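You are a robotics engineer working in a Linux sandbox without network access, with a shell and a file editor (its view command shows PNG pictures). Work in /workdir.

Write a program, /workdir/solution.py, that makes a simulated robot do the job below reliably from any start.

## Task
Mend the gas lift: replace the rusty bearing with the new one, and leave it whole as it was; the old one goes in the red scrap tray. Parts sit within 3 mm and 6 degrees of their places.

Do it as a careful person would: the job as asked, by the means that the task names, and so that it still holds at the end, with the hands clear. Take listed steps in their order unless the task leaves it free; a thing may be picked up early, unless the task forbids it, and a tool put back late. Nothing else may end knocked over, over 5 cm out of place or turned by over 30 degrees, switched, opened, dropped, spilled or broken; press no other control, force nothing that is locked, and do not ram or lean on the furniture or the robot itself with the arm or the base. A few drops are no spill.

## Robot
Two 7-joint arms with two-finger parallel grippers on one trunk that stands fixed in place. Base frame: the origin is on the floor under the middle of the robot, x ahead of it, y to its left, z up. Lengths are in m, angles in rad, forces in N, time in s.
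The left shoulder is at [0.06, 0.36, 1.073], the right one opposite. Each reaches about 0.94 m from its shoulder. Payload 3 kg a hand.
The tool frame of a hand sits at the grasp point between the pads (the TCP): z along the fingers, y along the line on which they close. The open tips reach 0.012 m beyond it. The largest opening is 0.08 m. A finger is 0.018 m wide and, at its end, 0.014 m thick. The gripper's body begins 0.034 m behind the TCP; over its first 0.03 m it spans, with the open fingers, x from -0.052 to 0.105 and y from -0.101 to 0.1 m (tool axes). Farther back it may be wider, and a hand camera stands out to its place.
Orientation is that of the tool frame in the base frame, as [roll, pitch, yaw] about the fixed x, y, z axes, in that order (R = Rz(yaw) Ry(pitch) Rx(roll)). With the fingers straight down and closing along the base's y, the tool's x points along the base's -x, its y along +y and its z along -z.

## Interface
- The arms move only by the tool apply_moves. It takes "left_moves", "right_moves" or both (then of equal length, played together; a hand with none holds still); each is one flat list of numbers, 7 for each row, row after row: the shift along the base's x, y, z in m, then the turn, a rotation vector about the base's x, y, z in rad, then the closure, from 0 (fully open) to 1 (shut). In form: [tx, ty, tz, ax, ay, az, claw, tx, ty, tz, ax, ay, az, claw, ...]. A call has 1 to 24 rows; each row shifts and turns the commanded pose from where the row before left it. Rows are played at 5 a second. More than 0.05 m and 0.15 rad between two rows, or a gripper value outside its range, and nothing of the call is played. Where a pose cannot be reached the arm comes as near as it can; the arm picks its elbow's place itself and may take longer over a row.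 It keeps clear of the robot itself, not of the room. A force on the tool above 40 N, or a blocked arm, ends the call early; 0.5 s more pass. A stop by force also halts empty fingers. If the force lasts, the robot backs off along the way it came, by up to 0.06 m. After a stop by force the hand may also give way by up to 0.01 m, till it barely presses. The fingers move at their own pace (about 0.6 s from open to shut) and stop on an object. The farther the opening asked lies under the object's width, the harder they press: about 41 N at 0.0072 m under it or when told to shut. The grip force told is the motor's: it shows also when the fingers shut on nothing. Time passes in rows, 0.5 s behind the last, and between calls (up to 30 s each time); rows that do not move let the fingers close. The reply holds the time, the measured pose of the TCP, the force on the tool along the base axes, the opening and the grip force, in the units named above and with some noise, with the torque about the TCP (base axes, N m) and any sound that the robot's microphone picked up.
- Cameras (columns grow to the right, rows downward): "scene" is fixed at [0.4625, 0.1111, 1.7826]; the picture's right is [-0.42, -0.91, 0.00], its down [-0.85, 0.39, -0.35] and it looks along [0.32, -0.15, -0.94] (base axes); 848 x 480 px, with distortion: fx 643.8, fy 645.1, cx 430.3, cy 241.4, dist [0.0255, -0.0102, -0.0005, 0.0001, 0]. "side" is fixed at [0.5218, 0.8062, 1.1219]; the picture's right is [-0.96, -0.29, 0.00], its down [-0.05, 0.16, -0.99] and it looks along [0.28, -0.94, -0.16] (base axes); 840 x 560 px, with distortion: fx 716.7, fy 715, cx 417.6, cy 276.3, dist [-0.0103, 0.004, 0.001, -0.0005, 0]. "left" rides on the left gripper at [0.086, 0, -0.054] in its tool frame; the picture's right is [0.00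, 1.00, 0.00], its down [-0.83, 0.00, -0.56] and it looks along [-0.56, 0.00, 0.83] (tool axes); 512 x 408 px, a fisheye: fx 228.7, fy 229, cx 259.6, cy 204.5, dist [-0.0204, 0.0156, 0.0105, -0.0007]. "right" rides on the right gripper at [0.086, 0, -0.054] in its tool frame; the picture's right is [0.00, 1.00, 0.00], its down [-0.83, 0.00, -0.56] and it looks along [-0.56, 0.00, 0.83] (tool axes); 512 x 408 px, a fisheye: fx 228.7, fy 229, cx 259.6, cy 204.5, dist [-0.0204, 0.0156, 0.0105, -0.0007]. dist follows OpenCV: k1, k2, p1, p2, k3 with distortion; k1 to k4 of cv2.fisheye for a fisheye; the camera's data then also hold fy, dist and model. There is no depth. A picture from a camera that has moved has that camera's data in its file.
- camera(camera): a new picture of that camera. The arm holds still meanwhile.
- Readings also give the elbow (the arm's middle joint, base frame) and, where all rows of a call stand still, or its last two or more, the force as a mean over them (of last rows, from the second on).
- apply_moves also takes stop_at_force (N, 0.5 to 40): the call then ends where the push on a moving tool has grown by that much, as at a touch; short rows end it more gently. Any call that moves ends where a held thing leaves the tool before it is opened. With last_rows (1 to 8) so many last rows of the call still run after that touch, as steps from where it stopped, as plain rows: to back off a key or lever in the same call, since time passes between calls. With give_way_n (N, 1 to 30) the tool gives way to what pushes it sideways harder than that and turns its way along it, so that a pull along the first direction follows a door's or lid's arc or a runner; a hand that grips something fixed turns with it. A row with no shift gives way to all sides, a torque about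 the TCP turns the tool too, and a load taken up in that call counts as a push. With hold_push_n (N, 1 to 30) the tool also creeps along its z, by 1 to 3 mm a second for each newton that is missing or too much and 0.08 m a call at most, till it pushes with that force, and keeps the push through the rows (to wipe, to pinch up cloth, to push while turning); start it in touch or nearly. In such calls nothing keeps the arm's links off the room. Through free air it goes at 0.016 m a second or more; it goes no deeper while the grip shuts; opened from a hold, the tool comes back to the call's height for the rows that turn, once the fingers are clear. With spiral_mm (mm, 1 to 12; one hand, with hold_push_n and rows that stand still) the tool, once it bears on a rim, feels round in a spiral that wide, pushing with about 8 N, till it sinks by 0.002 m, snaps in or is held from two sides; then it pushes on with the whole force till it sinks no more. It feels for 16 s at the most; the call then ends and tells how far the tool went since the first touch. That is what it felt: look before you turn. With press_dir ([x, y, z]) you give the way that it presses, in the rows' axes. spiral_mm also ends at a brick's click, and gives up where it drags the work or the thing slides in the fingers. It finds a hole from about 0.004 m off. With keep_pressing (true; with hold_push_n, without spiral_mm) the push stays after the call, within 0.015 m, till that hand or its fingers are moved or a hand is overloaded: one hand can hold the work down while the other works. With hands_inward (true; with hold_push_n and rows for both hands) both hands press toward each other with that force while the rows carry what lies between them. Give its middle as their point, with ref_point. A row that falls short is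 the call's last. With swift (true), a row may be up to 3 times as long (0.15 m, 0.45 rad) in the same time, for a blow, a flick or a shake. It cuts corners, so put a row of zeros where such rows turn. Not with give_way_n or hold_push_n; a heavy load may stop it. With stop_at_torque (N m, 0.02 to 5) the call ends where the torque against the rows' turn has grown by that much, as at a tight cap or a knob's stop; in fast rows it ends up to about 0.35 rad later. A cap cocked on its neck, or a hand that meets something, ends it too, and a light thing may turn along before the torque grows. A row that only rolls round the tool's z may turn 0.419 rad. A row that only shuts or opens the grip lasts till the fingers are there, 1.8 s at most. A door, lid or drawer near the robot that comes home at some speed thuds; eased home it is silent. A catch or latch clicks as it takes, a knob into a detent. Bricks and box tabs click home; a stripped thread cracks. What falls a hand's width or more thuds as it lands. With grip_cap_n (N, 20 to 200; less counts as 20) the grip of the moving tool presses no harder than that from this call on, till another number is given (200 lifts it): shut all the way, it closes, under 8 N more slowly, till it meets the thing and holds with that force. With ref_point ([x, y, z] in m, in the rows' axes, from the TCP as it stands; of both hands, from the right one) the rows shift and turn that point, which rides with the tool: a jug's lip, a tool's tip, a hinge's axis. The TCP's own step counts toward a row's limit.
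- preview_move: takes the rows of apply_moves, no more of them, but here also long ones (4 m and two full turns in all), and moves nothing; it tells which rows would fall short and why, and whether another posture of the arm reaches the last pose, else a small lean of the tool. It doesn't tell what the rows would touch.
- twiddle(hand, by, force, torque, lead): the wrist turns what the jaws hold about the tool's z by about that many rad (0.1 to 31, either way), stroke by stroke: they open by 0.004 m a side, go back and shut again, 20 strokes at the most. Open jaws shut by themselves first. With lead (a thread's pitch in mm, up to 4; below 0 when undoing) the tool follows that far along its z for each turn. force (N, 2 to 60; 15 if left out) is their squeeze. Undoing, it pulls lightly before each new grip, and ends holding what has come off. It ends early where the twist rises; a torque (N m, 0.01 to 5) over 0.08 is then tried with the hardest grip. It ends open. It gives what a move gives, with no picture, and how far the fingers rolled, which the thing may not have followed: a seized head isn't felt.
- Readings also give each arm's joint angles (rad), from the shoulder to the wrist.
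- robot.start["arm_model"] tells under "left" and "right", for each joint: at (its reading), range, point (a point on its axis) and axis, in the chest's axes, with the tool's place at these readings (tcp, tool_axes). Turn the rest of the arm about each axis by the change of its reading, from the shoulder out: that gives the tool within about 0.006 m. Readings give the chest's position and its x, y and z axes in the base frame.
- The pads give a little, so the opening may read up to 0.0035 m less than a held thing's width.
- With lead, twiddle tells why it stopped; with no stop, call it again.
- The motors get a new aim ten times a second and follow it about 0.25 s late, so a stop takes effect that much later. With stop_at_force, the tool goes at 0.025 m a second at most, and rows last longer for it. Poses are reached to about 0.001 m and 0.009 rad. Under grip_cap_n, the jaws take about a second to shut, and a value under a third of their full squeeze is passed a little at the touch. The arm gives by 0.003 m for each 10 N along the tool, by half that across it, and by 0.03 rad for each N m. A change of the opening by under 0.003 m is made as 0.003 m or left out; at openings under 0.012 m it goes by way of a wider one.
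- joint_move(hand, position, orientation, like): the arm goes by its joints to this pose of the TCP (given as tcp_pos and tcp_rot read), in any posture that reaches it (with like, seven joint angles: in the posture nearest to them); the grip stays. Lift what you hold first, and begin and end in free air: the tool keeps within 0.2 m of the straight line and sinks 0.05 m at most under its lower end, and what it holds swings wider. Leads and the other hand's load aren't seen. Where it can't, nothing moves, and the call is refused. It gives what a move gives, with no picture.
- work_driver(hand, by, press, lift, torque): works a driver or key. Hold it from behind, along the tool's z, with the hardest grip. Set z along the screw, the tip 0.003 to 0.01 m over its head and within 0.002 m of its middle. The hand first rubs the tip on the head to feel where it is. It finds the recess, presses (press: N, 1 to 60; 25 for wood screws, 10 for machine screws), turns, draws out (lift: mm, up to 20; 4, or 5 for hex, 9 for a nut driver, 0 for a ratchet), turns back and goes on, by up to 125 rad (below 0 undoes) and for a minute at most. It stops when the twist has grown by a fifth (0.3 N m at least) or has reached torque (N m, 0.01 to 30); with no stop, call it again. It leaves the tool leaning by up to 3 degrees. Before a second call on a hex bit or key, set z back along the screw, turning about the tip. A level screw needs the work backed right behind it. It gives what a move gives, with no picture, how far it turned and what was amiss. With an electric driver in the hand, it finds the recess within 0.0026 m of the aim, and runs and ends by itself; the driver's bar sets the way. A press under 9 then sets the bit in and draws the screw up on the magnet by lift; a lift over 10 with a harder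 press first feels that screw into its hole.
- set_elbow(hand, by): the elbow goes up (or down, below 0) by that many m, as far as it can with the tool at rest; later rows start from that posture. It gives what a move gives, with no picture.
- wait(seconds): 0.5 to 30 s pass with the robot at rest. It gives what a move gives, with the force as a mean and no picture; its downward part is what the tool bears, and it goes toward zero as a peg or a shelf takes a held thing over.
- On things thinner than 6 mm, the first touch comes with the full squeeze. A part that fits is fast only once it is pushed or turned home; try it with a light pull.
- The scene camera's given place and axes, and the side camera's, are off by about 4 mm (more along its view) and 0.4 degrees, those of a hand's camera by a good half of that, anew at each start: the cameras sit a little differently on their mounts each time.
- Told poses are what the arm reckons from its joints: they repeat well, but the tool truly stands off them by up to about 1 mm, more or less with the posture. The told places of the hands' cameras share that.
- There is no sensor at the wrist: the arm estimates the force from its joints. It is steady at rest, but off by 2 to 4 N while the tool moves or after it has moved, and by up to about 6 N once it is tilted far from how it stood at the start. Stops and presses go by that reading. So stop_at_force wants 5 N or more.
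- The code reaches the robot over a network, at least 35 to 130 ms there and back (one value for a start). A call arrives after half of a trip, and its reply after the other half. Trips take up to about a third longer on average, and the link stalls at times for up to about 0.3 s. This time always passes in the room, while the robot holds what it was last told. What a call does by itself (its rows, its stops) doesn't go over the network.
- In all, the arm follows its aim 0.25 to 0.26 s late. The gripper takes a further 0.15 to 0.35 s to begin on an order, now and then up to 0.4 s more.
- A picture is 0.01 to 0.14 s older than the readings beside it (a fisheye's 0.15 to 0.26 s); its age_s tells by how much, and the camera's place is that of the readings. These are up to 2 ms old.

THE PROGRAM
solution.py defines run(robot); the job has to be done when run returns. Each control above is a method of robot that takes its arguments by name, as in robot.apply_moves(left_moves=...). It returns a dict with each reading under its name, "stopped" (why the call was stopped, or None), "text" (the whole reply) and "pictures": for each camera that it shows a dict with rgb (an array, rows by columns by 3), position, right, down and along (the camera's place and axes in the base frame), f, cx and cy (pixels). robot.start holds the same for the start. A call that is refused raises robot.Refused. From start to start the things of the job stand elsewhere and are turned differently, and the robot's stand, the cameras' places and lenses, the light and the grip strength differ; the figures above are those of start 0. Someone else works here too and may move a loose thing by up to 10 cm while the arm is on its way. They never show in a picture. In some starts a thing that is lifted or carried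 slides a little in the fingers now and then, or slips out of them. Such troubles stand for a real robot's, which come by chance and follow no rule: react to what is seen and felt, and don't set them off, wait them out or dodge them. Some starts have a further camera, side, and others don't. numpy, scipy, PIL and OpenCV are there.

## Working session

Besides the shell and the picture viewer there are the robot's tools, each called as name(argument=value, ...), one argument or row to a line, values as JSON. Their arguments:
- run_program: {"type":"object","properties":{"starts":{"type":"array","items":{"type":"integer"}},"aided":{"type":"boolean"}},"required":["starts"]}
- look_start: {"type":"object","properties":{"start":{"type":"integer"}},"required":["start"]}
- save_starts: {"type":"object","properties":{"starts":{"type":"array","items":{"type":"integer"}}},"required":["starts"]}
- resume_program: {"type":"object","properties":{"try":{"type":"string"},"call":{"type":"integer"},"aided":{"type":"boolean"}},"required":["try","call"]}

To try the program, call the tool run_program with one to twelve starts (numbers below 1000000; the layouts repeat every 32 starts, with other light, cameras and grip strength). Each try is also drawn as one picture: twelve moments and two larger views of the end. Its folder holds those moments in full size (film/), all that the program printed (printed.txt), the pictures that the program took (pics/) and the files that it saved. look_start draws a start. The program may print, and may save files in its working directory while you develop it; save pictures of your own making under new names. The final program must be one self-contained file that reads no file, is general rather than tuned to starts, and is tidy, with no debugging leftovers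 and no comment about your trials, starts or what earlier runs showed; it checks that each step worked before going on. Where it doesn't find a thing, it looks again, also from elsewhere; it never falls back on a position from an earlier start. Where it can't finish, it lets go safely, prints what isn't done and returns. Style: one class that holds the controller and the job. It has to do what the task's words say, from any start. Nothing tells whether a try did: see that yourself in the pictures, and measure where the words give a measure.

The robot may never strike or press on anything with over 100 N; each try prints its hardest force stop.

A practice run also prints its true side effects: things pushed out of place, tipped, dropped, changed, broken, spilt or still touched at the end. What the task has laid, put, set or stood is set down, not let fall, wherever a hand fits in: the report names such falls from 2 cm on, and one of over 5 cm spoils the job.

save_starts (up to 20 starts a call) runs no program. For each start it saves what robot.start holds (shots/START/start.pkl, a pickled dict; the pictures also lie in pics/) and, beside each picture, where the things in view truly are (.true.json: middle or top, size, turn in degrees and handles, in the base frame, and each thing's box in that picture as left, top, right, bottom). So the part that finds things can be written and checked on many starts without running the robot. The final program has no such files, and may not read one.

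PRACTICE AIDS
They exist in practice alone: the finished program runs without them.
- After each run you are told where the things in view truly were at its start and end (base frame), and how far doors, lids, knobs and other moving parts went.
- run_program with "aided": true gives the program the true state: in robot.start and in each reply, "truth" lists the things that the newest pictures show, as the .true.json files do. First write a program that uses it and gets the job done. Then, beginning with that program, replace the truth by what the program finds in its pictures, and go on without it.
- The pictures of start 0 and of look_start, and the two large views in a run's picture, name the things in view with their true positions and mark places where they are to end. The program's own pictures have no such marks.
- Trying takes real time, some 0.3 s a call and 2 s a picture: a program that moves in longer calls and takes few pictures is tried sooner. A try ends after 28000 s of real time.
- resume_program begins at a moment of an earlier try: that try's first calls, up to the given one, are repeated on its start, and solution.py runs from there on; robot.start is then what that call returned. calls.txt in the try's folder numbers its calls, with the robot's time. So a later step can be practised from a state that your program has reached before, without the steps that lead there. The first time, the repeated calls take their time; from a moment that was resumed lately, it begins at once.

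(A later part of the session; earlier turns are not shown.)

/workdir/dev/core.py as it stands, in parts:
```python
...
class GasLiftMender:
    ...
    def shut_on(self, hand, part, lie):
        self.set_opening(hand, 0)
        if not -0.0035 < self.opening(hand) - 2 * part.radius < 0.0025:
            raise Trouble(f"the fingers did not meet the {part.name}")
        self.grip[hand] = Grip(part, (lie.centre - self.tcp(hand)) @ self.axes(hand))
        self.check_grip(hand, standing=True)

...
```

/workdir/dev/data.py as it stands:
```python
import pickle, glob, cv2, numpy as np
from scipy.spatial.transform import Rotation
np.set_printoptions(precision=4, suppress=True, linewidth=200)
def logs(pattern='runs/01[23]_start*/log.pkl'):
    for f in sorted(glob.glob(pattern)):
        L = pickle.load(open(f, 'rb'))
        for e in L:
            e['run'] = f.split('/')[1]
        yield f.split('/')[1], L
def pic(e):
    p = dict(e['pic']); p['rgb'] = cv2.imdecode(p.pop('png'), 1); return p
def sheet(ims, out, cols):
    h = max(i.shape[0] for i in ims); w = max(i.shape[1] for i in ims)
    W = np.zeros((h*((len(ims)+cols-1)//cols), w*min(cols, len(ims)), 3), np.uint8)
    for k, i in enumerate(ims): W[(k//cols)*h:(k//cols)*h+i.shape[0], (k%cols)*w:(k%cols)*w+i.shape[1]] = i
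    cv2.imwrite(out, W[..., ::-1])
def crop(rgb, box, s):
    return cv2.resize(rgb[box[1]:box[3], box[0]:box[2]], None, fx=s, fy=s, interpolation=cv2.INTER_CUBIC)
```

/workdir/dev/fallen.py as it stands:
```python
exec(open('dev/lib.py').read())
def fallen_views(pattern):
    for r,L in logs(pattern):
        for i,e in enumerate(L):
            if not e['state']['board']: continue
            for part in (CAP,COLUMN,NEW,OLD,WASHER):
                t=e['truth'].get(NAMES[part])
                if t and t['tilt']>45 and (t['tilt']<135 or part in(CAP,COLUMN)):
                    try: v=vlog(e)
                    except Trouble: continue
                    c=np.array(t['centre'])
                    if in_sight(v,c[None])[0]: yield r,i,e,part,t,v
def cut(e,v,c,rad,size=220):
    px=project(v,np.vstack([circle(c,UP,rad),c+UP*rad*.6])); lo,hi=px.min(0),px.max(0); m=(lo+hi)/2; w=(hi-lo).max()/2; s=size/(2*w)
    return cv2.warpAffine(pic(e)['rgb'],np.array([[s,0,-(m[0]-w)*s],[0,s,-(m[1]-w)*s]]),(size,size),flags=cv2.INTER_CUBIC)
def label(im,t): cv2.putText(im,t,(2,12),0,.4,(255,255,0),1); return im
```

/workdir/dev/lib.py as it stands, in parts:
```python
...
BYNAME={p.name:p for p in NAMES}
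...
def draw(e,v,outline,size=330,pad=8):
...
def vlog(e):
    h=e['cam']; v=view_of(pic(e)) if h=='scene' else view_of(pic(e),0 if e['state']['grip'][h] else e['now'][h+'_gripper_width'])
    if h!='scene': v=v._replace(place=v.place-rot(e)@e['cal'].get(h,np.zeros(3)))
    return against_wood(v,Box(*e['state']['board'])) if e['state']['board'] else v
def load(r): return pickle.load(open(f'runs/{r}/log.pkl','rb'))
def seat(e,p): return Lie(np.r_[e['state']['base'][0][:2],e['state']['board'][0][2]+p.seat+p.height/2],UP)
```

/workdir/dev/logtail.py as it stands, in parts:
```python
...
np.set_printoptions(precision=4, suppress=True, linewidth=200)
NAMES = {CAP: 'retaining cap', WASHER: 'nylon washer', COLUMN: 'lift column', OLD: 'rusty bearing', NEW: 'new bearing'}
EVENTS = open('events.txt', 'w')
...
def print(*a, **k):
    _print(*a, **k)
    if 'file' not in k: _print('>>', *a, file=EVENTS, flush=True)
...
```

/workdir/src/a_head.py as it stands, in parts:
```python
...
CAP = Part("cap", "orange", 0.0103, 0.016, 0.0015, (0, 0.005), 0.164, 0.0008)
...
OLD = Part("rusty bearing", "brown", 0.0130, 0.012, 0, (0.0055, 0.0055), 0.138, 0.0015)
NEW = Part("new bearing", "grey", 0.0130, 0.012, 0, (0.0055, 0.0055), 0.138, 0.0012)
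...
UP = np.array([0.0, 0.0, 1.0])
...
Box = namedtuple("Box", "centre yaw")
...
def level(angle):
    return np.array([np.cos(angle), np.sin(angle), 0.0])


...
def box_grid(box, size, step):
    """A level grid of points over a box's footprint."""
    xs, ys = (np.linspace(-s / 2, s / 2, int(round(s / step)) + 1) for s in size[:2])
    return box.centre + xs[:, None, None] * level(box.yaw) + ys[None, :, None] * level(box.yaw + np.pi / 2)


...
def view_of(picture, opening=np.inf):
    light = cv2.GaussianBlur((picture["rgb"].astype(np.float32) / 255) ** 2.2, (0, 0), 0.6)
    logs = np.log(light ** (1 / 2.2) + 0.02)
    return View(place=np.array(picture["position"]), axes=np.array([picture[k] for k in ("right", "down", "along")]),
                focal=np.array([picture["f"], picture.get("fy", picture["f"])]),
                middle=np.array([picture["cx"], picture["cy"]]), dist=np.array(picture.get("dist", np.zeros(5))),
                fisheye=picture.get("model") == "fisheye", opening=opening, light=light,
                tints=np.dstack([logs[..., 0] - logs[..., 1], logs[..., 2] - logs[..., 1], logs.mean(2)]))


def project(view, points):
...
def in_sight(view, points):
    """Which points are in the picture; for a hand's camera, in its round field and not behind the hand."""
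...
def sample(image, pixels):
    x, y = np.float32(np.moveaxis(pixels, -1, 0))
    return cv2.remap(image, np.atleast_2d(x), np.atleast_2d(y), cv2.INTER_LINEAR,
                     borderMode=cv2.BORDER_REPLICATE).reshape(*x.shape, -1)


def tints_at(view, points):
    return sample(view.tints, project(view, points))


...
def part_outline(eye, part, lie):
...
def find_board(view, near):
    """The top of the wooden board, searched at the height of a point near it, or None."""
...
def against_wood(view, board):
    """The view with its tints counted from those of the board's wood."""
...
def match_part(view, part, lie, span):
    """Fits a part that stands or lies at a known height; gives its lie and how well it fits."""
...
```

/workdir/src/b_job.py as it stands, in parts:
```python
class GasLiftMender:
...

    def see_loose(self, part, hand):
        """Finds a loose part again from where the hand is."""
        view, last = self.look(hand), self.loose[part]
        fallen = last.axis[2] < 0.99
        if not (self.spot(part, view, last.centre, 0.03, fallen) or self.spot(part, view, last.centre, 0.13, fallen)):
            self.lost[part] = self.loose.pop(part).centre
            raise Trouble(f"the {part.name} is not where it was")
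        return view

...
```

View /workdir/v/a.png

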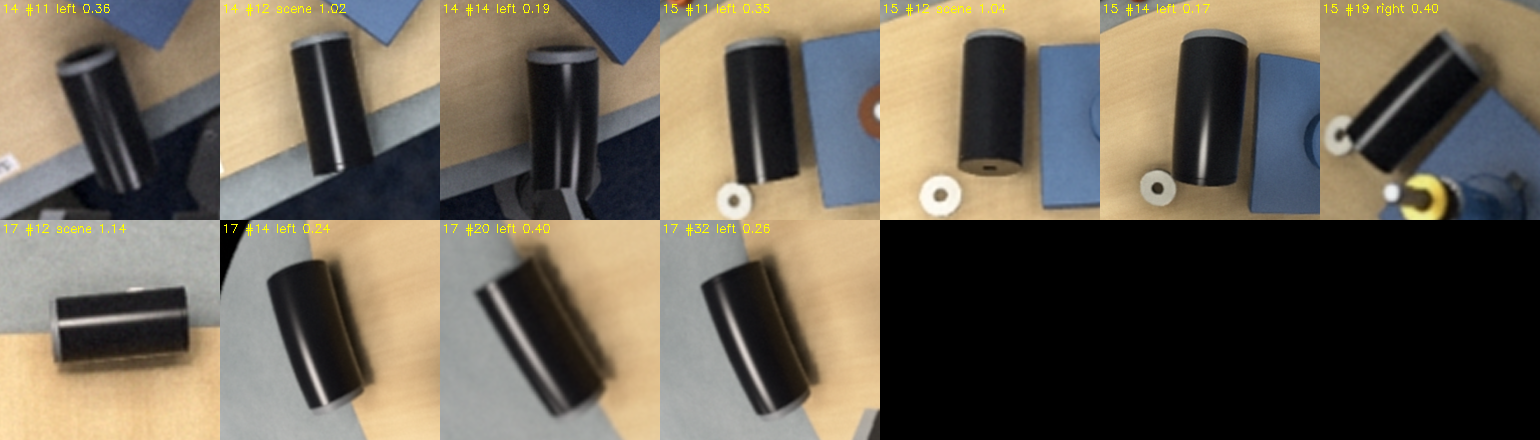

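```bash
cd /workdir; cat > /tmp/q.py <<'EOF'
exec(open('dev/fallen.py').read())
ims=[];seen=set()
for r,i,e,part,t,v in fallen_views('runs/016*/log.pkl'):
    if part is not CAP: continue
    d=np.linalg.norm(v.place-t['centre']); key=(r,e['cam'],tuple(np.round(t['centre'],2)),round(d*20))
    if key in seen or (d>.24 and e['cam']!='scene'): continue
    seen.add(key); ims.append(label(cut(e,v,np.array(t['centre']),.02,170),f"{r[9:]} #{i} {e['cam'][0]} {d:.2f} t{t['tilt']}"))
for r in ('015_start0','015_start4','015_start5'):
    for e in load(r):
        t=e['truth'].get('retaining cap')
        if e['tag']=='see_loose' and t and t['centre'][2]<.78 and np.linalg.norm(np.array(e['pic']['position'])-t['centre'])<.16: ims.append(label(cut(e,vlog(e),np.array(t['centre']),.02,170),'standing')); break
print(len(ims)); sheet(ims[-36:],'v/a.png',9)
L=load('016_start14')
for i in (11,12,14):
    e=L[i]; v=vlog(e); c=np.array(e['truth']['lift column']['centre'])
    for nm,p in (('col',c+[0,0,0]),('carpet',np.array([.55,.0,.749]))):
        T=tints_at(v,box_grid(Box(p,0),[.03,.03],.002)).reshape(-1,3); print(i,nm,np.percentile(T,[10,50,90],axis=0).round(2).tolist())
EOF
python3 /tmp/q.py
```

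```text
30
11 col [[-0.18, 0.28, -1.91], [-0.14, 0.31, -1.33], [-0.12, 0.4, -1.09]]
11 carpet [[-0.2, 0.25, -1.53], [-0.18, 0.27, -0.97], [-0.12, 0.3, -0.4]]
12 col [[-0.17, 0.27, -1.95], [-0.13, 0.35, -1.74], [-0.1, 0.41, -0.34]]
12 carpet [[-0.33, 0.26, -1.74], [-0.19, 0.27, -0.19], [-0.17, 0.57, -0.13]]
14 col [[-0.19, 0.28, -2.0], [-0.14, 0.33, -1.67], [-0.11, 0.39, -1.04]]
14 carpet [[-0.35, 0.27, -1.65], [-0.26, 0.54, -1.49], [-0.18, 0.63, -0.11]]
```

View /workdir/v/a.png

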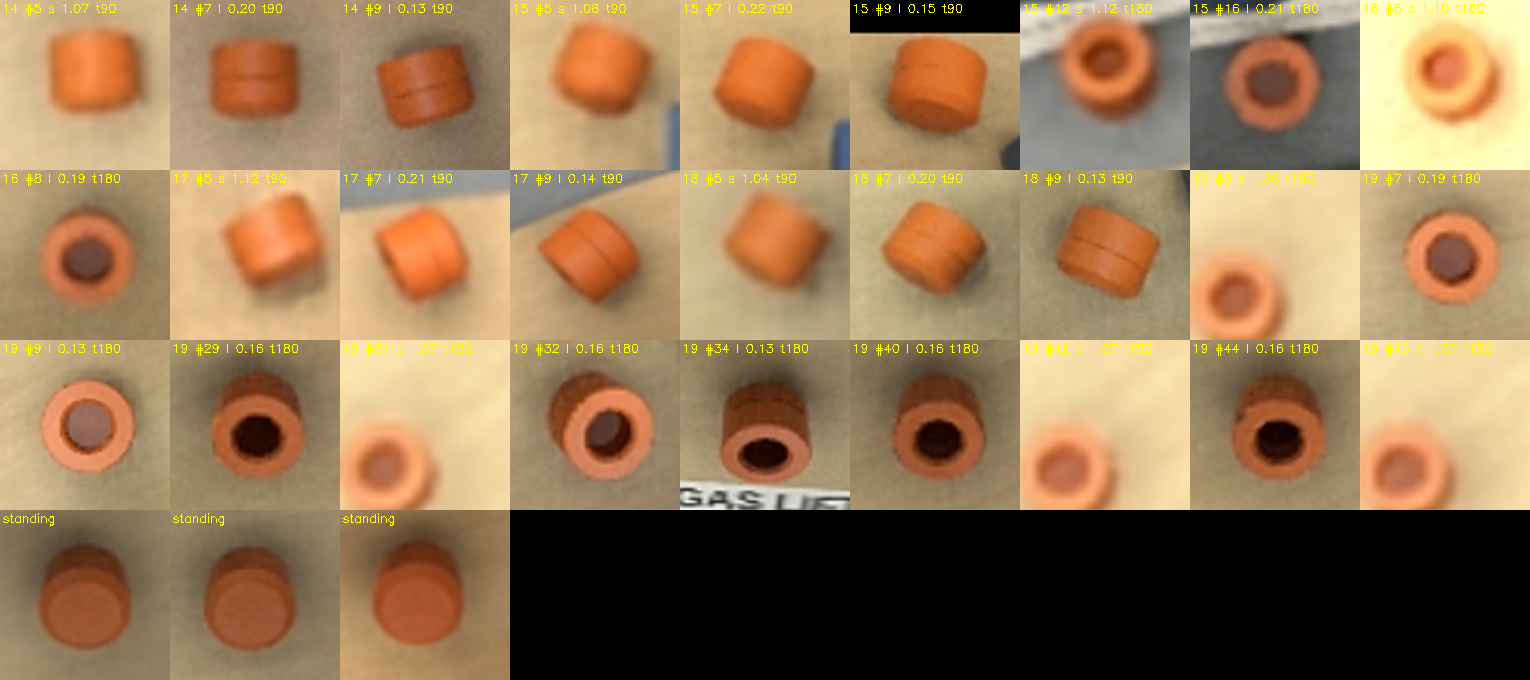

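```bash
cd /workdir; for s in 16 17; do echo == $s; sed -n '/DROPPED col/,$p;' runs/016_start$s/events.txt | grep -v -e lower -e ' tray ' | cut -c1-170 | head -36; done; grep -n -B4 -m1 -A3 'fell short' runs/016_start16/events.txt | cut -c1-200; python3 - <<'EOF'
import pickle,numpy as np
np.set_printoptions(precision=3,suppress=True,linewidth=200)
S=pickle.load(open('shots/0/start.pkl','rb'))
for k,v in S['arm_model']['left'].items(): print(k,np.array(v).tolist())
EOF
```

```text
== 16
== 17
>> DROPPED column [ 0.745  0.232  0.916 -0.182 -0.208]
>> Trying again: the column has left the fingers
  [75 t=116] FREE {'left': 'column', 'right': None} [0.7466 0.2307 0.9168] [ 0.4195 -0.4384  1.092 ]
  [89 t=136] spot column 0.1 True [0.54, 0.54, 0.54] [0.7791 0.3921 0.7738] [1.   0.07 0.  ] err [-0.9 -0.9 -0.2] tilt 89
  [97 t=148] spot washer 0.1 False [0.43, 0.4, 0.39]
  [100 t=153] spot washer 0.1 False [0.42, 0.32, 0.31]
  [106 t=164] cal right [-1.0243  0.996   3.1567]
  [110 t=169] spot washer 0.1 True [0.53, 0.52, 0.5] [ 0.7368 -0.1357  0.7686] [-0.94  0.35  0.  ] err [ -58.2 -554.7   24.6] tilt 0
  [116 t=181] on_rod rusty bearing 0.38 [ 1.8 -0.4] err [ 2.6 -0.5  0.1] tilt 0
  [118 t=186] shut left rusty bearing [0.8038 0.1218 0.9025] [-18.  15.]
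  [124 t=194] set_down left [ 0.7065 -0.1177  0.7682] [-36.  15.]
  [131 t=202] spot rusty bearing 0.03 True [0.68] [ 0.7061 -0.1166  0.7591] [0. 0. 1.] err [0.1 0.4 0.1] tilt 0
  [139 t=211] spot new bearing 0.03 True [0.59] [0.768  0.0093 0.7551] [0. 0. 1.] err [2.  0.3 0.1] tilt 0
  [141 t=215] shut left new bearing [0.768  0.0093 0.7642] [49. 15.]
  [143 t=218] put_on new bearing [-1.9  0.  10.2]
  [147 t=239] left [0.8047 0.1215 0.9029] F [-2.9, 2.1, 1.3] [] SPIRAL it sank and bears again, or is held from two sides; the comm 
  [151 t=243] on_rod new bearing 0.31 [ 4. -1.] err [ 4.8 -1.2  0.1] tilt 0
>> Trying again: the new bearing is not at its seat
  [152 t=246] FREE {'left': None, 'right': None} [0.805  0.1215 0.9581] [ 0.4202 -0.4377  1.0925]
  [160 t=254] on_rod new bearing 0.29 [ 2.7 -0.6] err [ 3.4 -0.7  0.1] tilt 0
  [170 t=270] spot new bearing 0.1 False [0.45, 0.41, 0.38]
  [173 t=276] spot new bearing 0.1 False [0.41, 0.4, 0.4]
  [176 t=279] spot new bearing 0.1 False [0.2, 0.21, 0.16]
  [179 t=282] spot new bearing 0.1 False [0.38, 0.36, 0.34]
  [184 t=289] spot new bearing 0.1 False [0.33, 0.29, 0.27]
  [193 t=305] spot new bearing 0.1 False [0.47, 0.44, 0.32]
>> Trying again: the board is not in the picture
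  [198 t=315] FREE {'left': None, 'right': None} [0.4095 0.1451 0.8689] [ 0.4202 -0.4377  1.0925]
  [206 t=326] on_rod new bearing 0.34 [ 3.4 -0.7] err [ 4.2 -0.9  0.1] tilt 0
  [215 t=343] spot column 0.03 False []
  [215 t=343] spot column 0.13 False [0.24, 0.22, 0.01]
>> Trying again: the column is not where it was
  [216 t=346] FREE {'left': None, 'right': None} [0.7537 0.3905 0.8493] [ 0.4201 -0.4377  1.0924]
  [230 t=368] spot column 0.1 True [0.66, 0.66, 0.66] [0.5882 0.3791 0.7648] [-0. -1.  0.] err [-191.8  -14.9   -9.2] tilt 90
  [235 t=380] spot column 0.03 False []
  [235 t=380] spot column 0.13 False [0.08, 0.04, 0.07]
26-  [94 t=146] on_rod column 0.72 [-0.2 -0.6] err [ 2.  -0.4  0.1] tilt 0
27-  [96 t=150] lower -1.3 calls 1
28-  [96 t=150] shut left column [0.7962 0.1672 0.8925] [-15.  15.]
29-  [98 t=156] set_down left [0.8654 0.2981 0.8413] [11. 15.]
30:>> Trying again: the left arm fell short
31-  [101 t=161] FREE {'left': 'column', 'right': None} [0.8354 0.2395 0.8954] [ 0.4213 -0.4401  1.0943]
32-  [101 t=161] set_down left [0.7467 0.3873 0.8432] [ 2. -7.]
33->> Trying again: the left arm fell short
at [0.16354, -0.07383, 0.08919, 2.01202, 0.00698, 1.20288, 0.25011]
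range [[-2.86234, 2.86234], [-1.72788, 1.72788], [-2.86234, 2.86234], [0.10472, 3.03687], [-2.86234, 2.86234], [-0.57596, 3.12414], [-3.64774, 2.07694]]
point [[0.06, 0.36, 0.0], [0.06, 0.36, 0.0], [0.037, 0.3638, 0.3151], [0.1167, 0.3432, 0.3212], [0.4925, 0.2466, 0.2602], [0.4925, 0.2466, 0.2602], [0.5778, 0.2249, 0.1532]]
axis [[0.0, 0.0, -1.0], [0.1628, 0.9867, 0.0], [0.0727, -0.012, -0.9973], [0.2499, 0.9683, 0.0066], [-0.9042, 0.2309, 0.3594], [0.2474, 0.9689, 0.0], [-0.0003, 0.0, 1.0]]
slides [False, False, False, False, False, False, False]
tcp [0.5778, 0.2249, 0.0532]
tool_axes [[-1.0, -0.0001, -0.0003], [-0.0001, 1.0, 0.0], [0.0003, 0.0, -1.0]]
```

```bash
cd /workdir; sed -n '33,42p' runs/016_start16/events.txt | cut -c1-170;  tail -22 runs/016_start17/events.txt | cut -c1-170 | head -12; cat > /tmp/q.py <<'EOF'
exec(open('dev/fallen.py').read())
L=load('016_start17'); ims=[]
for i,e in enumerate(L):
    if e['tag'] in('leave_on_rod','take_stock','grip_top'):
        v=vlog(e); p=NEW if e['tag']!='grip_top' else BYNAME[e['state']['stack'][-1]]
        l,s=match_part(v,p._replace(holes=(0,0)),seat(e,p),.006)
        if p in (NEW,OLD): ims.append(label(draw(e,v,part_outline(v.place,p._replace(holes=(0,0)),l),pad=14),'%d %s %.2f %s'%(i,p.name,s,((l.centre-seat(e,p).centre)*1000).round(1)[:2])))
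sheet(ims,'v/a.png',4)
EOF
python3 /tmp/q.py
```

```text
>> Trying again: the left arm fell short
  [104 t=166] FREE {'left': 'column', 'right': None} [0.7341 0.3605 0.877 ] [ 0.4213 -0.4401  1.0943]
  [104 t=166] set_down left [0.7467 0.3873 0.8432] [ 2. -7.]
>> Trying again: the left arm fell short
  [105 t=168] FREE {'left': 'column', 'right': None} [0.7341 0.3605 0.877 ] [ 0.4213 -0.4401  1.0943]
  [105 t=168] set_down left [0.7467 0.3873 0.8432] [ 2. -7.]
>> Trying again: the left arm fell short
  [106 t=170] FREE {'left': 'column', 'right': None} [0.7341 0.3605 0.877 ] [ 0.4213 -0.4401  1.0943]
  [106 t=170] set_down left [0.7467 0.3873 0.8432] [ 2. -7.]
>> Trying again: the left arm fell short
  [255 t=418] spot column 0.13 False [0.1, 0.09, 0.03]
>> Trying again: the column is not where it was
  [256 t=421] FREE {'left': None, 'right': None} [0.5847 0.3608 0.8398] [ 0.4201 -0.4376  1.0924]
  [270 t=445] spot column 0.1 False [0.14, 0.13, 0.13]
  [279 t=461] spot column 0.1 True [0.67, 0.67, 0.67] [0.5879 0.3817 0.7648] [-0. -1.  0.] err [-192.1  -12.3   -9.2] tilt 90
>> Trying again: the left arm fell short
  [283 t=473] FREE {'left': None, 'right': None} [0.5829 0.3582 0.84  ] [ 0.4201 -0.4376  1.0923]
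>> Trying again: the left arm fell short
  [287 t=487] FREE {'left': None, 'right': None} [0.7295 0.1343 1.0291] [ 0.4201 -0.4376  1.0923]
>> Trying again: the left arm fell short
  [288 t=489] FREE {'left': None, 'right': None} [0.7295 0.1343 1.0291] [ 0.4201 -0.4376  1.0923]
>> Trying again: the left arm fell short
```

View /workdir/v/a.png

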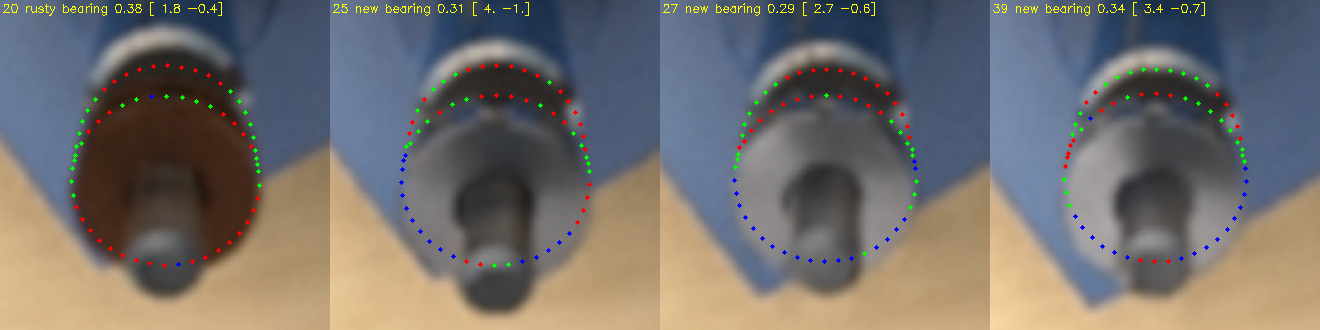

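```bash
cd /workdir; cat > /tmp/q.py <<'EOF'
exec(open('dev/fallen.py').read())
np.set_printoptions(precision=2)
for r,a in (('016_start16',9),('016_start17',36)):
  for i,e in enumerate(load(r)):
    if i>=a and e['cam']=='left': p=e['state']['pose']['left']; print(r[9:],i,e['n'],e['tag'][:9],p[:3],np.degrees(p[3:]).round(),np.array(e['now']['left_joint angles']),np.array(e['now']['left_elbow']))
EOF
python3 /tmp/q.py
```

```text
16 12 67 look_down [0.75 0.3  0.87] [-5. 29.] [ 0.15  0.58 -0.04  2.02  0.17  0.04 -3.27] [0.3  0.33 1.29]
16 14 75 look_down [0.87 0.07 0.9 ] [-20.  29.] [ 0.33  1.02  0.02  1.11 -0.03  0.51 -3.13] [0.35 0.26 1.17]
16 15 79 grip_top [0.8  0.17 0.96] [-15.  15.] [ 0.26  0.65 -0.01  1.5   0.01  0.74 -3.15] [0.31 0.29 1.27]
16 16 90 see_loose [0.8  0.35 0.81] [-16.  15.] [-0.14  0.85  0.17  1.57 -0.1   0.48 -3.37] [0.35 0.39 1.22]
16 17 94 grip_top [0.8  0.17 0.96] [-15.  15.] [ 0.09  0.66  0.21  1.49 -0.18  0.74 -3.05] [0.32 0.32 1.27]
17 36 193 look_down [0.85 0.07 0.96] [-20.  29.] [ 0.2   0.87  0.22  1.23 -0.27  0.56 -3.01] [0.35 0.29 1.21]
17 37 197 look_down [0.41 0.15 0.87] [-31.  15.] [ 0.03 -0.01  0.53  2.85  0.04  0.03 -3.17] [0.13 0.32 1.39]
17 38 202 look_down [0.74 0.13 1.03] [-18.  15.] [ 0.05  0.42  0.31  1.7  -0.18  0.78 -3.03] [0.26 0.32 1.33]
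17 39 206 take_stoc [0.8  0.12 0.97] [-18.  15.] [ 0.1   0.71  0.28  1.39 -0.25  0.81 -3.01] [0.32 0.31 1.26]
17 41 215 see_loose [0.75 0.39 0.85] [184. -14.] [-0.27  0.66  0.24  1.82 -0.31  0.45  0.23] [0.31 0.41 1.27]
17 42 221 look_down [0.74 0.13 1.03] [-18.  15.] [-0.46  0.62  0.95  1.67 -0.65  0.9  -2.77] [0.29 0.4  1.3 ]
17 45 230 look_down [0.74 0.39 0.87] [ 3. 15.] [-0.5   0.63  0.46  1.89 -0.54  0.47 -2.79] [0.29 0.44 1.29]
17 46 235 see_loose [0.59 0.35 0.84] [270. -14.] [ 0.53  0.39 -0.47  2.29 -0.14  0.53  1.77] [0.24 0.3  1.34]
17 47 241 look_down [0.74 0.13 1.03] [-18.  15.] [ 0.3   0.4   0.02  1.71 -0.02  0.77 -3.13] [0.25 0.3  1.33]
17 50 250 look_down [0.75 0.4  0.87] [ 3. 15.] [ 0.09  0.59 -0.14  1.86  0.18  0.43 -3.27] [0.3  0.35 1.29]
17 51 255 see_loose [0.59 0.36 0.84] [270. -14.] [ 1.25  0.86 -1.15  2.24  0.85  0.73  1.1 ] [0.21 0.14 1.25]
17 52 261 look_down [0.74 0.13 1.03] [-18.  15.] [ 0.72  0.43 -0.45  1.72  0.26  0.78 -3.3 ] [0.23 0.26 1.33]
17 55 270 look_down [0.55 0.38 0.87] [ 3. 15.] [ 0.61  0.19 -0.56  2.59  0.54  0.15 -3.56] [0.19 0.32 1.37]
17 56 275 wide_view [0.58 0.16 1.12] [-21.  29.] [ 0.92 -0.27 -0.54  2.37 -0.28  0.51 -2.96] [0.08 0.4  1.4 ]
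17 57 279 look_down [0.74 0.39 0.87] [ 3. 15.] [ 0.34  0.6  -0.39  1.91  0.47  0.44 -3.46] [0.3  0.31 1.29]
```

```bash
cd /workdir; cp solution.py /tmp/sol016.py; cat > solution.py <<'EOF'
import numpy as np
def show(t, r): print(t, r['time_s'], r['left_tcp_pos'], r['left_tcp_rot'], r['left_joint angles'], r['left_elbow'], r.get('stopped'))
def run(robot):
    show('start', robot.start)
    r = robot.preview_move(left_moves=[0.0126, 0.027, 0, 0, 0, 0, 1]); print({k: v for k, v in r.items() if k != 'pictures'})
    r = robot.set_elbow(hand='left', by=0.2); show('elbow', r); print(r['text'][:200])
    r = robot.set_elbow(hand='left', by=0.2); show('elbow', r); print(r['text'][:200])
    r = robot.preview_move(left_moves=[0.0126, 0.027, 0, 0, 0, 0, 1, 0.2, 0, 0, 0, 0, 0, 1]); print({k: v for k, v in r.items() if k != 'pictures'})
EOF
```

```text
(no output)
```

resume_program(
  try="016_start16",
  call=104,
)

```text
start 16: the program ran to its end; ended at 168 s after 4 calls; force stops 0; side effects: lift column is still touched; picture: runs/017_start16/film.png
truly, at the start (base frame, m): clamped gas cylinder middle [0.794, 0.168, 0.834], turned -100.0 degrees; new bearing middle [0.729, 0.042, 0.755], turned 5.0 degrees; lift column middle [0.794, 0.168, 0.851], turned -100.0 degrees; nylon washer middle [0.794, 0.168, 0.908], turned -100.0 degrees; retaining cap middle [0.794, 0.168, 0.921], turned -100.0 degrees; red scrap tray top [0.693, -0.079, 0.753], turned 31.0 degrees
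truly, at the end (base frame, m): clamped gas cylinder middle [0.794, 0.168, 0.834], turned -100.0 degrees; rubber bumper middle [0.794, 0.168, 0.875], turned -99.0 degrees; new bearing middle [0.729, 0.042, 0.755], turned 5.0 degrees; lift column middle [0.719, 0.361, 0.839], turned -87.0 degrees; nylon washer middle [0.801, 0.348, 0.753], turned -100.0 degrees; retaining cap middle [0.732, 0.313, 0.757], turned -50.0 degrees; rusty bearing middle [0.794, 0.168, 0.893], turned -99.0 degrees; red scrap tray top [0.693, -0.079, 0.753], turned 31.0 degrees; gas lift parts board middle [0.757, 0.149, 0.744], turned -90.0 degrees; leaflet middle [1.023, 0.188, 0.873], turned -88.0 degrees
start 166.0 [0.7338, 0.3606, 0.8772] [-3.139, 0.014, -0.051] [-0.112, 0.62, 0.127, 1.695, -0.101, 0.848, -3.131] [0.3099, 0.3771, 1.283] None
{'stopped': None, 'text': 'every row is in reach', 'every row is in reach': ''}
elbow 167.0 [0.7338, 0.3606, 0.8772] [-3.139, 0.014, -0.051] [-0.112, 0.62, 0.127, 1.695, -0.101, 0.848, -3.131] [0.3099, 0.3771, 1.283] None
time_s: 167.0
left_tcp_pos: [0.7338, 0.3606, 0.8772]
left_tcp_rot: [-3.139, 0.014, -0.051]
left_wrist_force: [-0.7, -0.4, -5.0]
left_wrist_torque: [-0.08, -0.15, 0.01]
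left_gripper_width: 0.0498
left_
elbow 167.9 [0.7338, 0.3606, 0.8772] [-3.139, 0.014, -0.051] [-0.112, 0.62, 0.127, 1.695, -0.101, 0.848, -3.131] [0.3099, 0.3771, 1.283] None
time_s: 167.9
left_tcp_pos: [0.7338, 0.3606, 0.8772]
left_tcp_rot: [-3.139, 0.014, -0.051]
left_wrist_force: [-1.0, -0.4, -5.2]
left_wrist_torque: [-0.09, -0.19, 0.01]
left_gripper_width: 0.0498
left_
{'stopped': None, 'text': 'left hand would fall short: row 2 (row 2: the arm is stretched; short by 0.084 m and 0.0 rad; no clear posture reaches the last pose from here)', 'left hand would fall short': 'row 2 (row 2: the arm is stretched; short by 0.084 m and 0.0 rad; no clear posture reaches the last pose from here)'}
```

```bash
cd /workdir; cat > solution.py <<'EOF'
import numpy as np
def show(t, r): print(t, r['time_s'], r['left_tcp_pos'], r['left_tcp_rot'], r['left_joint angles'], r.get('stopped'), [l for l in r['text'].splitlines() if not l.startswith(('left_', 'right_', 'chest', 'time_s'))], [k for k in r if not k.startswith(('left_', 'right_', 'chest', 'time_s'))])
def run(robot):
    show('up', robot.apply_moves(left_moves=[0, 0, .03, 0, 0, 0, 1] * 4))
    show('out', robot.apply_moves(left_moves=[0.03, 0, 0, 0, 0, 0, 1] * 6))
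    show('back', robot.apply_moves(left_moves=[-0.03, 0, 0, 0, 0, 0, 1] * 3))
    show('roll', robot.apply_moves(left_moves=[0, 0, 0, 0, 0, -.12, 1] * 8))
    show('rollback', robot.apply_moves(left_moves=[0, 0, 0, 0, 0, .12, 1] * 8))
    show('down', robot.set_elbow(hand='left', by=-0.08))
    show('upp', robot.set_elbow(hand='left', by=0.2))
EOF
```

```text
(no output)
```

resume_program(
  try="016_start16",
  call=104,
)

```text
start 16: the program ran to its end; ended at 181 s after 7 calls; force stops 0; side effects: lift column is still touched; picture: runs/018_start16/film.png
truly, at the start (base frame, m): clamped gas cylinder middle [0.794, 0.168, 0.834], turned -100.0 degrees; new bearing middle [0.729, 0.042, 0.755], turned 5.0 degrees; lift column middle [0.794, 0.168, 0.851], turned -100.0 degrees; nylon washer middle [0.794, 0.168, 0.908], turned -100.0 degrees; retaining cap middle [0.794, 0.168, 0.921], turned -100.0 degrees; red scrap tray top [0.693, -0.079, 0.753], turned 31.0 degrees
truly, at the end (base frame, m): clamped gas cylinder middle [0.794, 0.168, 0.834], turned -100.0 degrees; rubber bumper middle [0.794, 0.168, 0.875], turned -99.0 degrees; brass spacer middle [0.794, 0.168, 0.885], turned -99.0 degrees; new bearing middle [0.729, 0.042, 0.755], turned 5.0 degrees; lift column middle [0.746, 0.361, 0.959], turned -87.0 degrees; nylon washer middle [0.801, 0.348, 0.753], turned -100.0 degrees; retaining cap middle [0.732, 0.313, 0.757], turned -50.0 degrees; rusty bearing middle [0.794, 0.168, 0.893], turned -99.0 degrees; red scrap tray top [0.693, -0.079, 0.753], turned 31.0 degrees; gas lift parts board middle [0.757, 0.149, 0.744], turned -90.0 degrees; leaflet middle [1.023, 0.188, 0.873], turned -88.0 degrees
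up 167.4 [0.7336, 0.3609, 0.9971] [-3.139, 0.016, -0.051] [-0.134, 0.459, 0.159, 1.623, -0.082, 1.08, -3.143] None ["left joints allow a turn about the tool's z of: [0.524, -5.76]"] ['stopped', 'text', "left joints allow a turn about the tool's z of", 'pictures']
out 169.2 [0.8516, 0.3605, 0.9966] [3.142, 0.019, -0.049] [-0.031, 1.131, 0.108, 0.469, -0.099, 1.562, -3.171] None ['left hand out of reach, approached as far as the arm can: row 5 (row 5: the arm is stretched; short by 0.03 m and 0.0 rad)', "left joints allow a turn about the tool's z of: [0.524, -5.236]"] ['stopped', 'text', 'left hand out of reach, approached as far as the arm can', "left joints allow a turn about the tool's z of", 'pictures']
back 170.8 [0.7608, 0.361, 0.997] [-3.14, 0.017, -0.049] [-0.089, 0.55, 0.112, 1.477, -0.066, 1.134, -3.156] None ["left joints allow a turn about the tool's z of: [0.524, -5.585]"] ['stopped', 'text', "left joints allow a turn about the tool's z of", 'pictures']
roll 173.8 [0.7619, 0.3601, 0.9972] [3.135, 0.02, -1.005] [-0.84, 1.126, 1.405, 1.4, -1.107, 1.518, -3.643] None ["left joints allow a turn about the tool's z of: [0.0, -6.109]"] ['stopped', 'text', "left joints allow a turn about the tool's z of", 'pictures']
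rollback 176.8 [0.761, 0.3609, 0.9965] [3.137, 0.018, -0.056] [-0.831, 1.047, 1.318, 1.412, -0.997, 1.45, -2.724] None ["left joints allow a turn about the tool's z of: [0.873, -5.061]"] ['stopped', 'text', "left joints allow a turn about the tool's z of", 'pictures']
down 178.1 [0.7615, 0.3612, 0.9964] [3.137, 0.018, -0.054] [-0.846, 1.41, 1.702, 1.382, -1.424, 1.742, -2.637] None [] ['stopped', 'text', 'pictures']
upp 180.8 [0.7612, 0.3608, 0.9967] [3.142, 0.018, -0.049] [-0.119, 0.555, 0.15, 1.473, -0.089, 1.138, -3.142] None ['left hand out of reach, approached as far as the arm can: row 1'] ['stopped', 'text', 'left hand out of reach, approached as far as the arm can', 'pictures']
```

```bash
cd /workdir; cat > /tmp/q.py <<'EOF'
exec(open('dev/lib.py').read())
ims=[];C=[]
for i in range(32):
    S=pickle.load(open(f'shots/{i}/start.pkl','rb')); v=view_of(S['pictures']['scene']); b=find_board(v,np.array([.7,0,.773])); v=against_wood(v,b)
    b=Box(b.centre-UP*.009,b.yaw); P=box_grid(b,[1.3,.7],.004); 
    T=tints_at(v,P); aw=(P-b.centre)@level(b.yaw-np.pi/2); m=in_sight(v,P)&(aw<-.2)&(aw>-.3)&(T[...,2]<-1)&(T[...,1]>.42)
    C.append(np.r_[np.median(T[m],0),m.mean()] if m.sum()>20 else np.zeros(4))
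    if i%4==1:
        im=sample(S['pictures']['scene']['rgb'],project(v,P)); im[~in_sight(v,P)]=0; ims.append(np.ascontiguousarray(im.transpose(1,0,2)[:,::-1]))
C=np.array(C); print(C.min(0),np.median(C,0),C.max(0)); sheet(ims,'v/a.png',4)
EOF
python3 /tmp/q.py
```

```text
Traceback (most recent call last):
  File "/tmp/q.py", line 4, in <module>
    S=pickle.load(open(f'shots/{i}/start.pkl','rb')); v=view_of(S['pictures']['scene']); b=find_board(v,np.array([.7,0,.773])); v=against_wood(v,b)
                                                                                                                                  ~~~~~~~~~~~~^^^^^
  File "<string>", line 343, in against_wood
  File "<string>", line 114, in box_grid
AttributeError: 'NoneType' object has no attribute 'centre'
```

View /workdir/v/a.png

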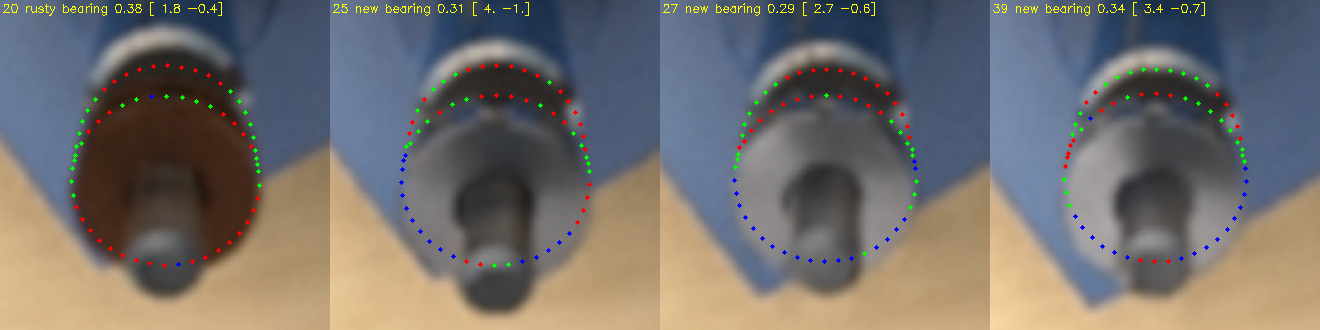

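```bash
cd /workdir; sed -i 's/; v=against_wood(v,b)$/\n    if b is None: print("no board",i); ims.append(cv2.resize(S["pictures"]["scene"]["rgb"],(326,176))); continue\n    v=against_wood(v,b)/' /tmp/q.py; python3 /tmp/q.py
```

```text
no board 19
[-0.349   0.4715 -1.8142  0.0478] [-0.2978  0.5417 -1.7057  0.0696] [-0.0935  0.5881 -1.5503  0.1061]
```

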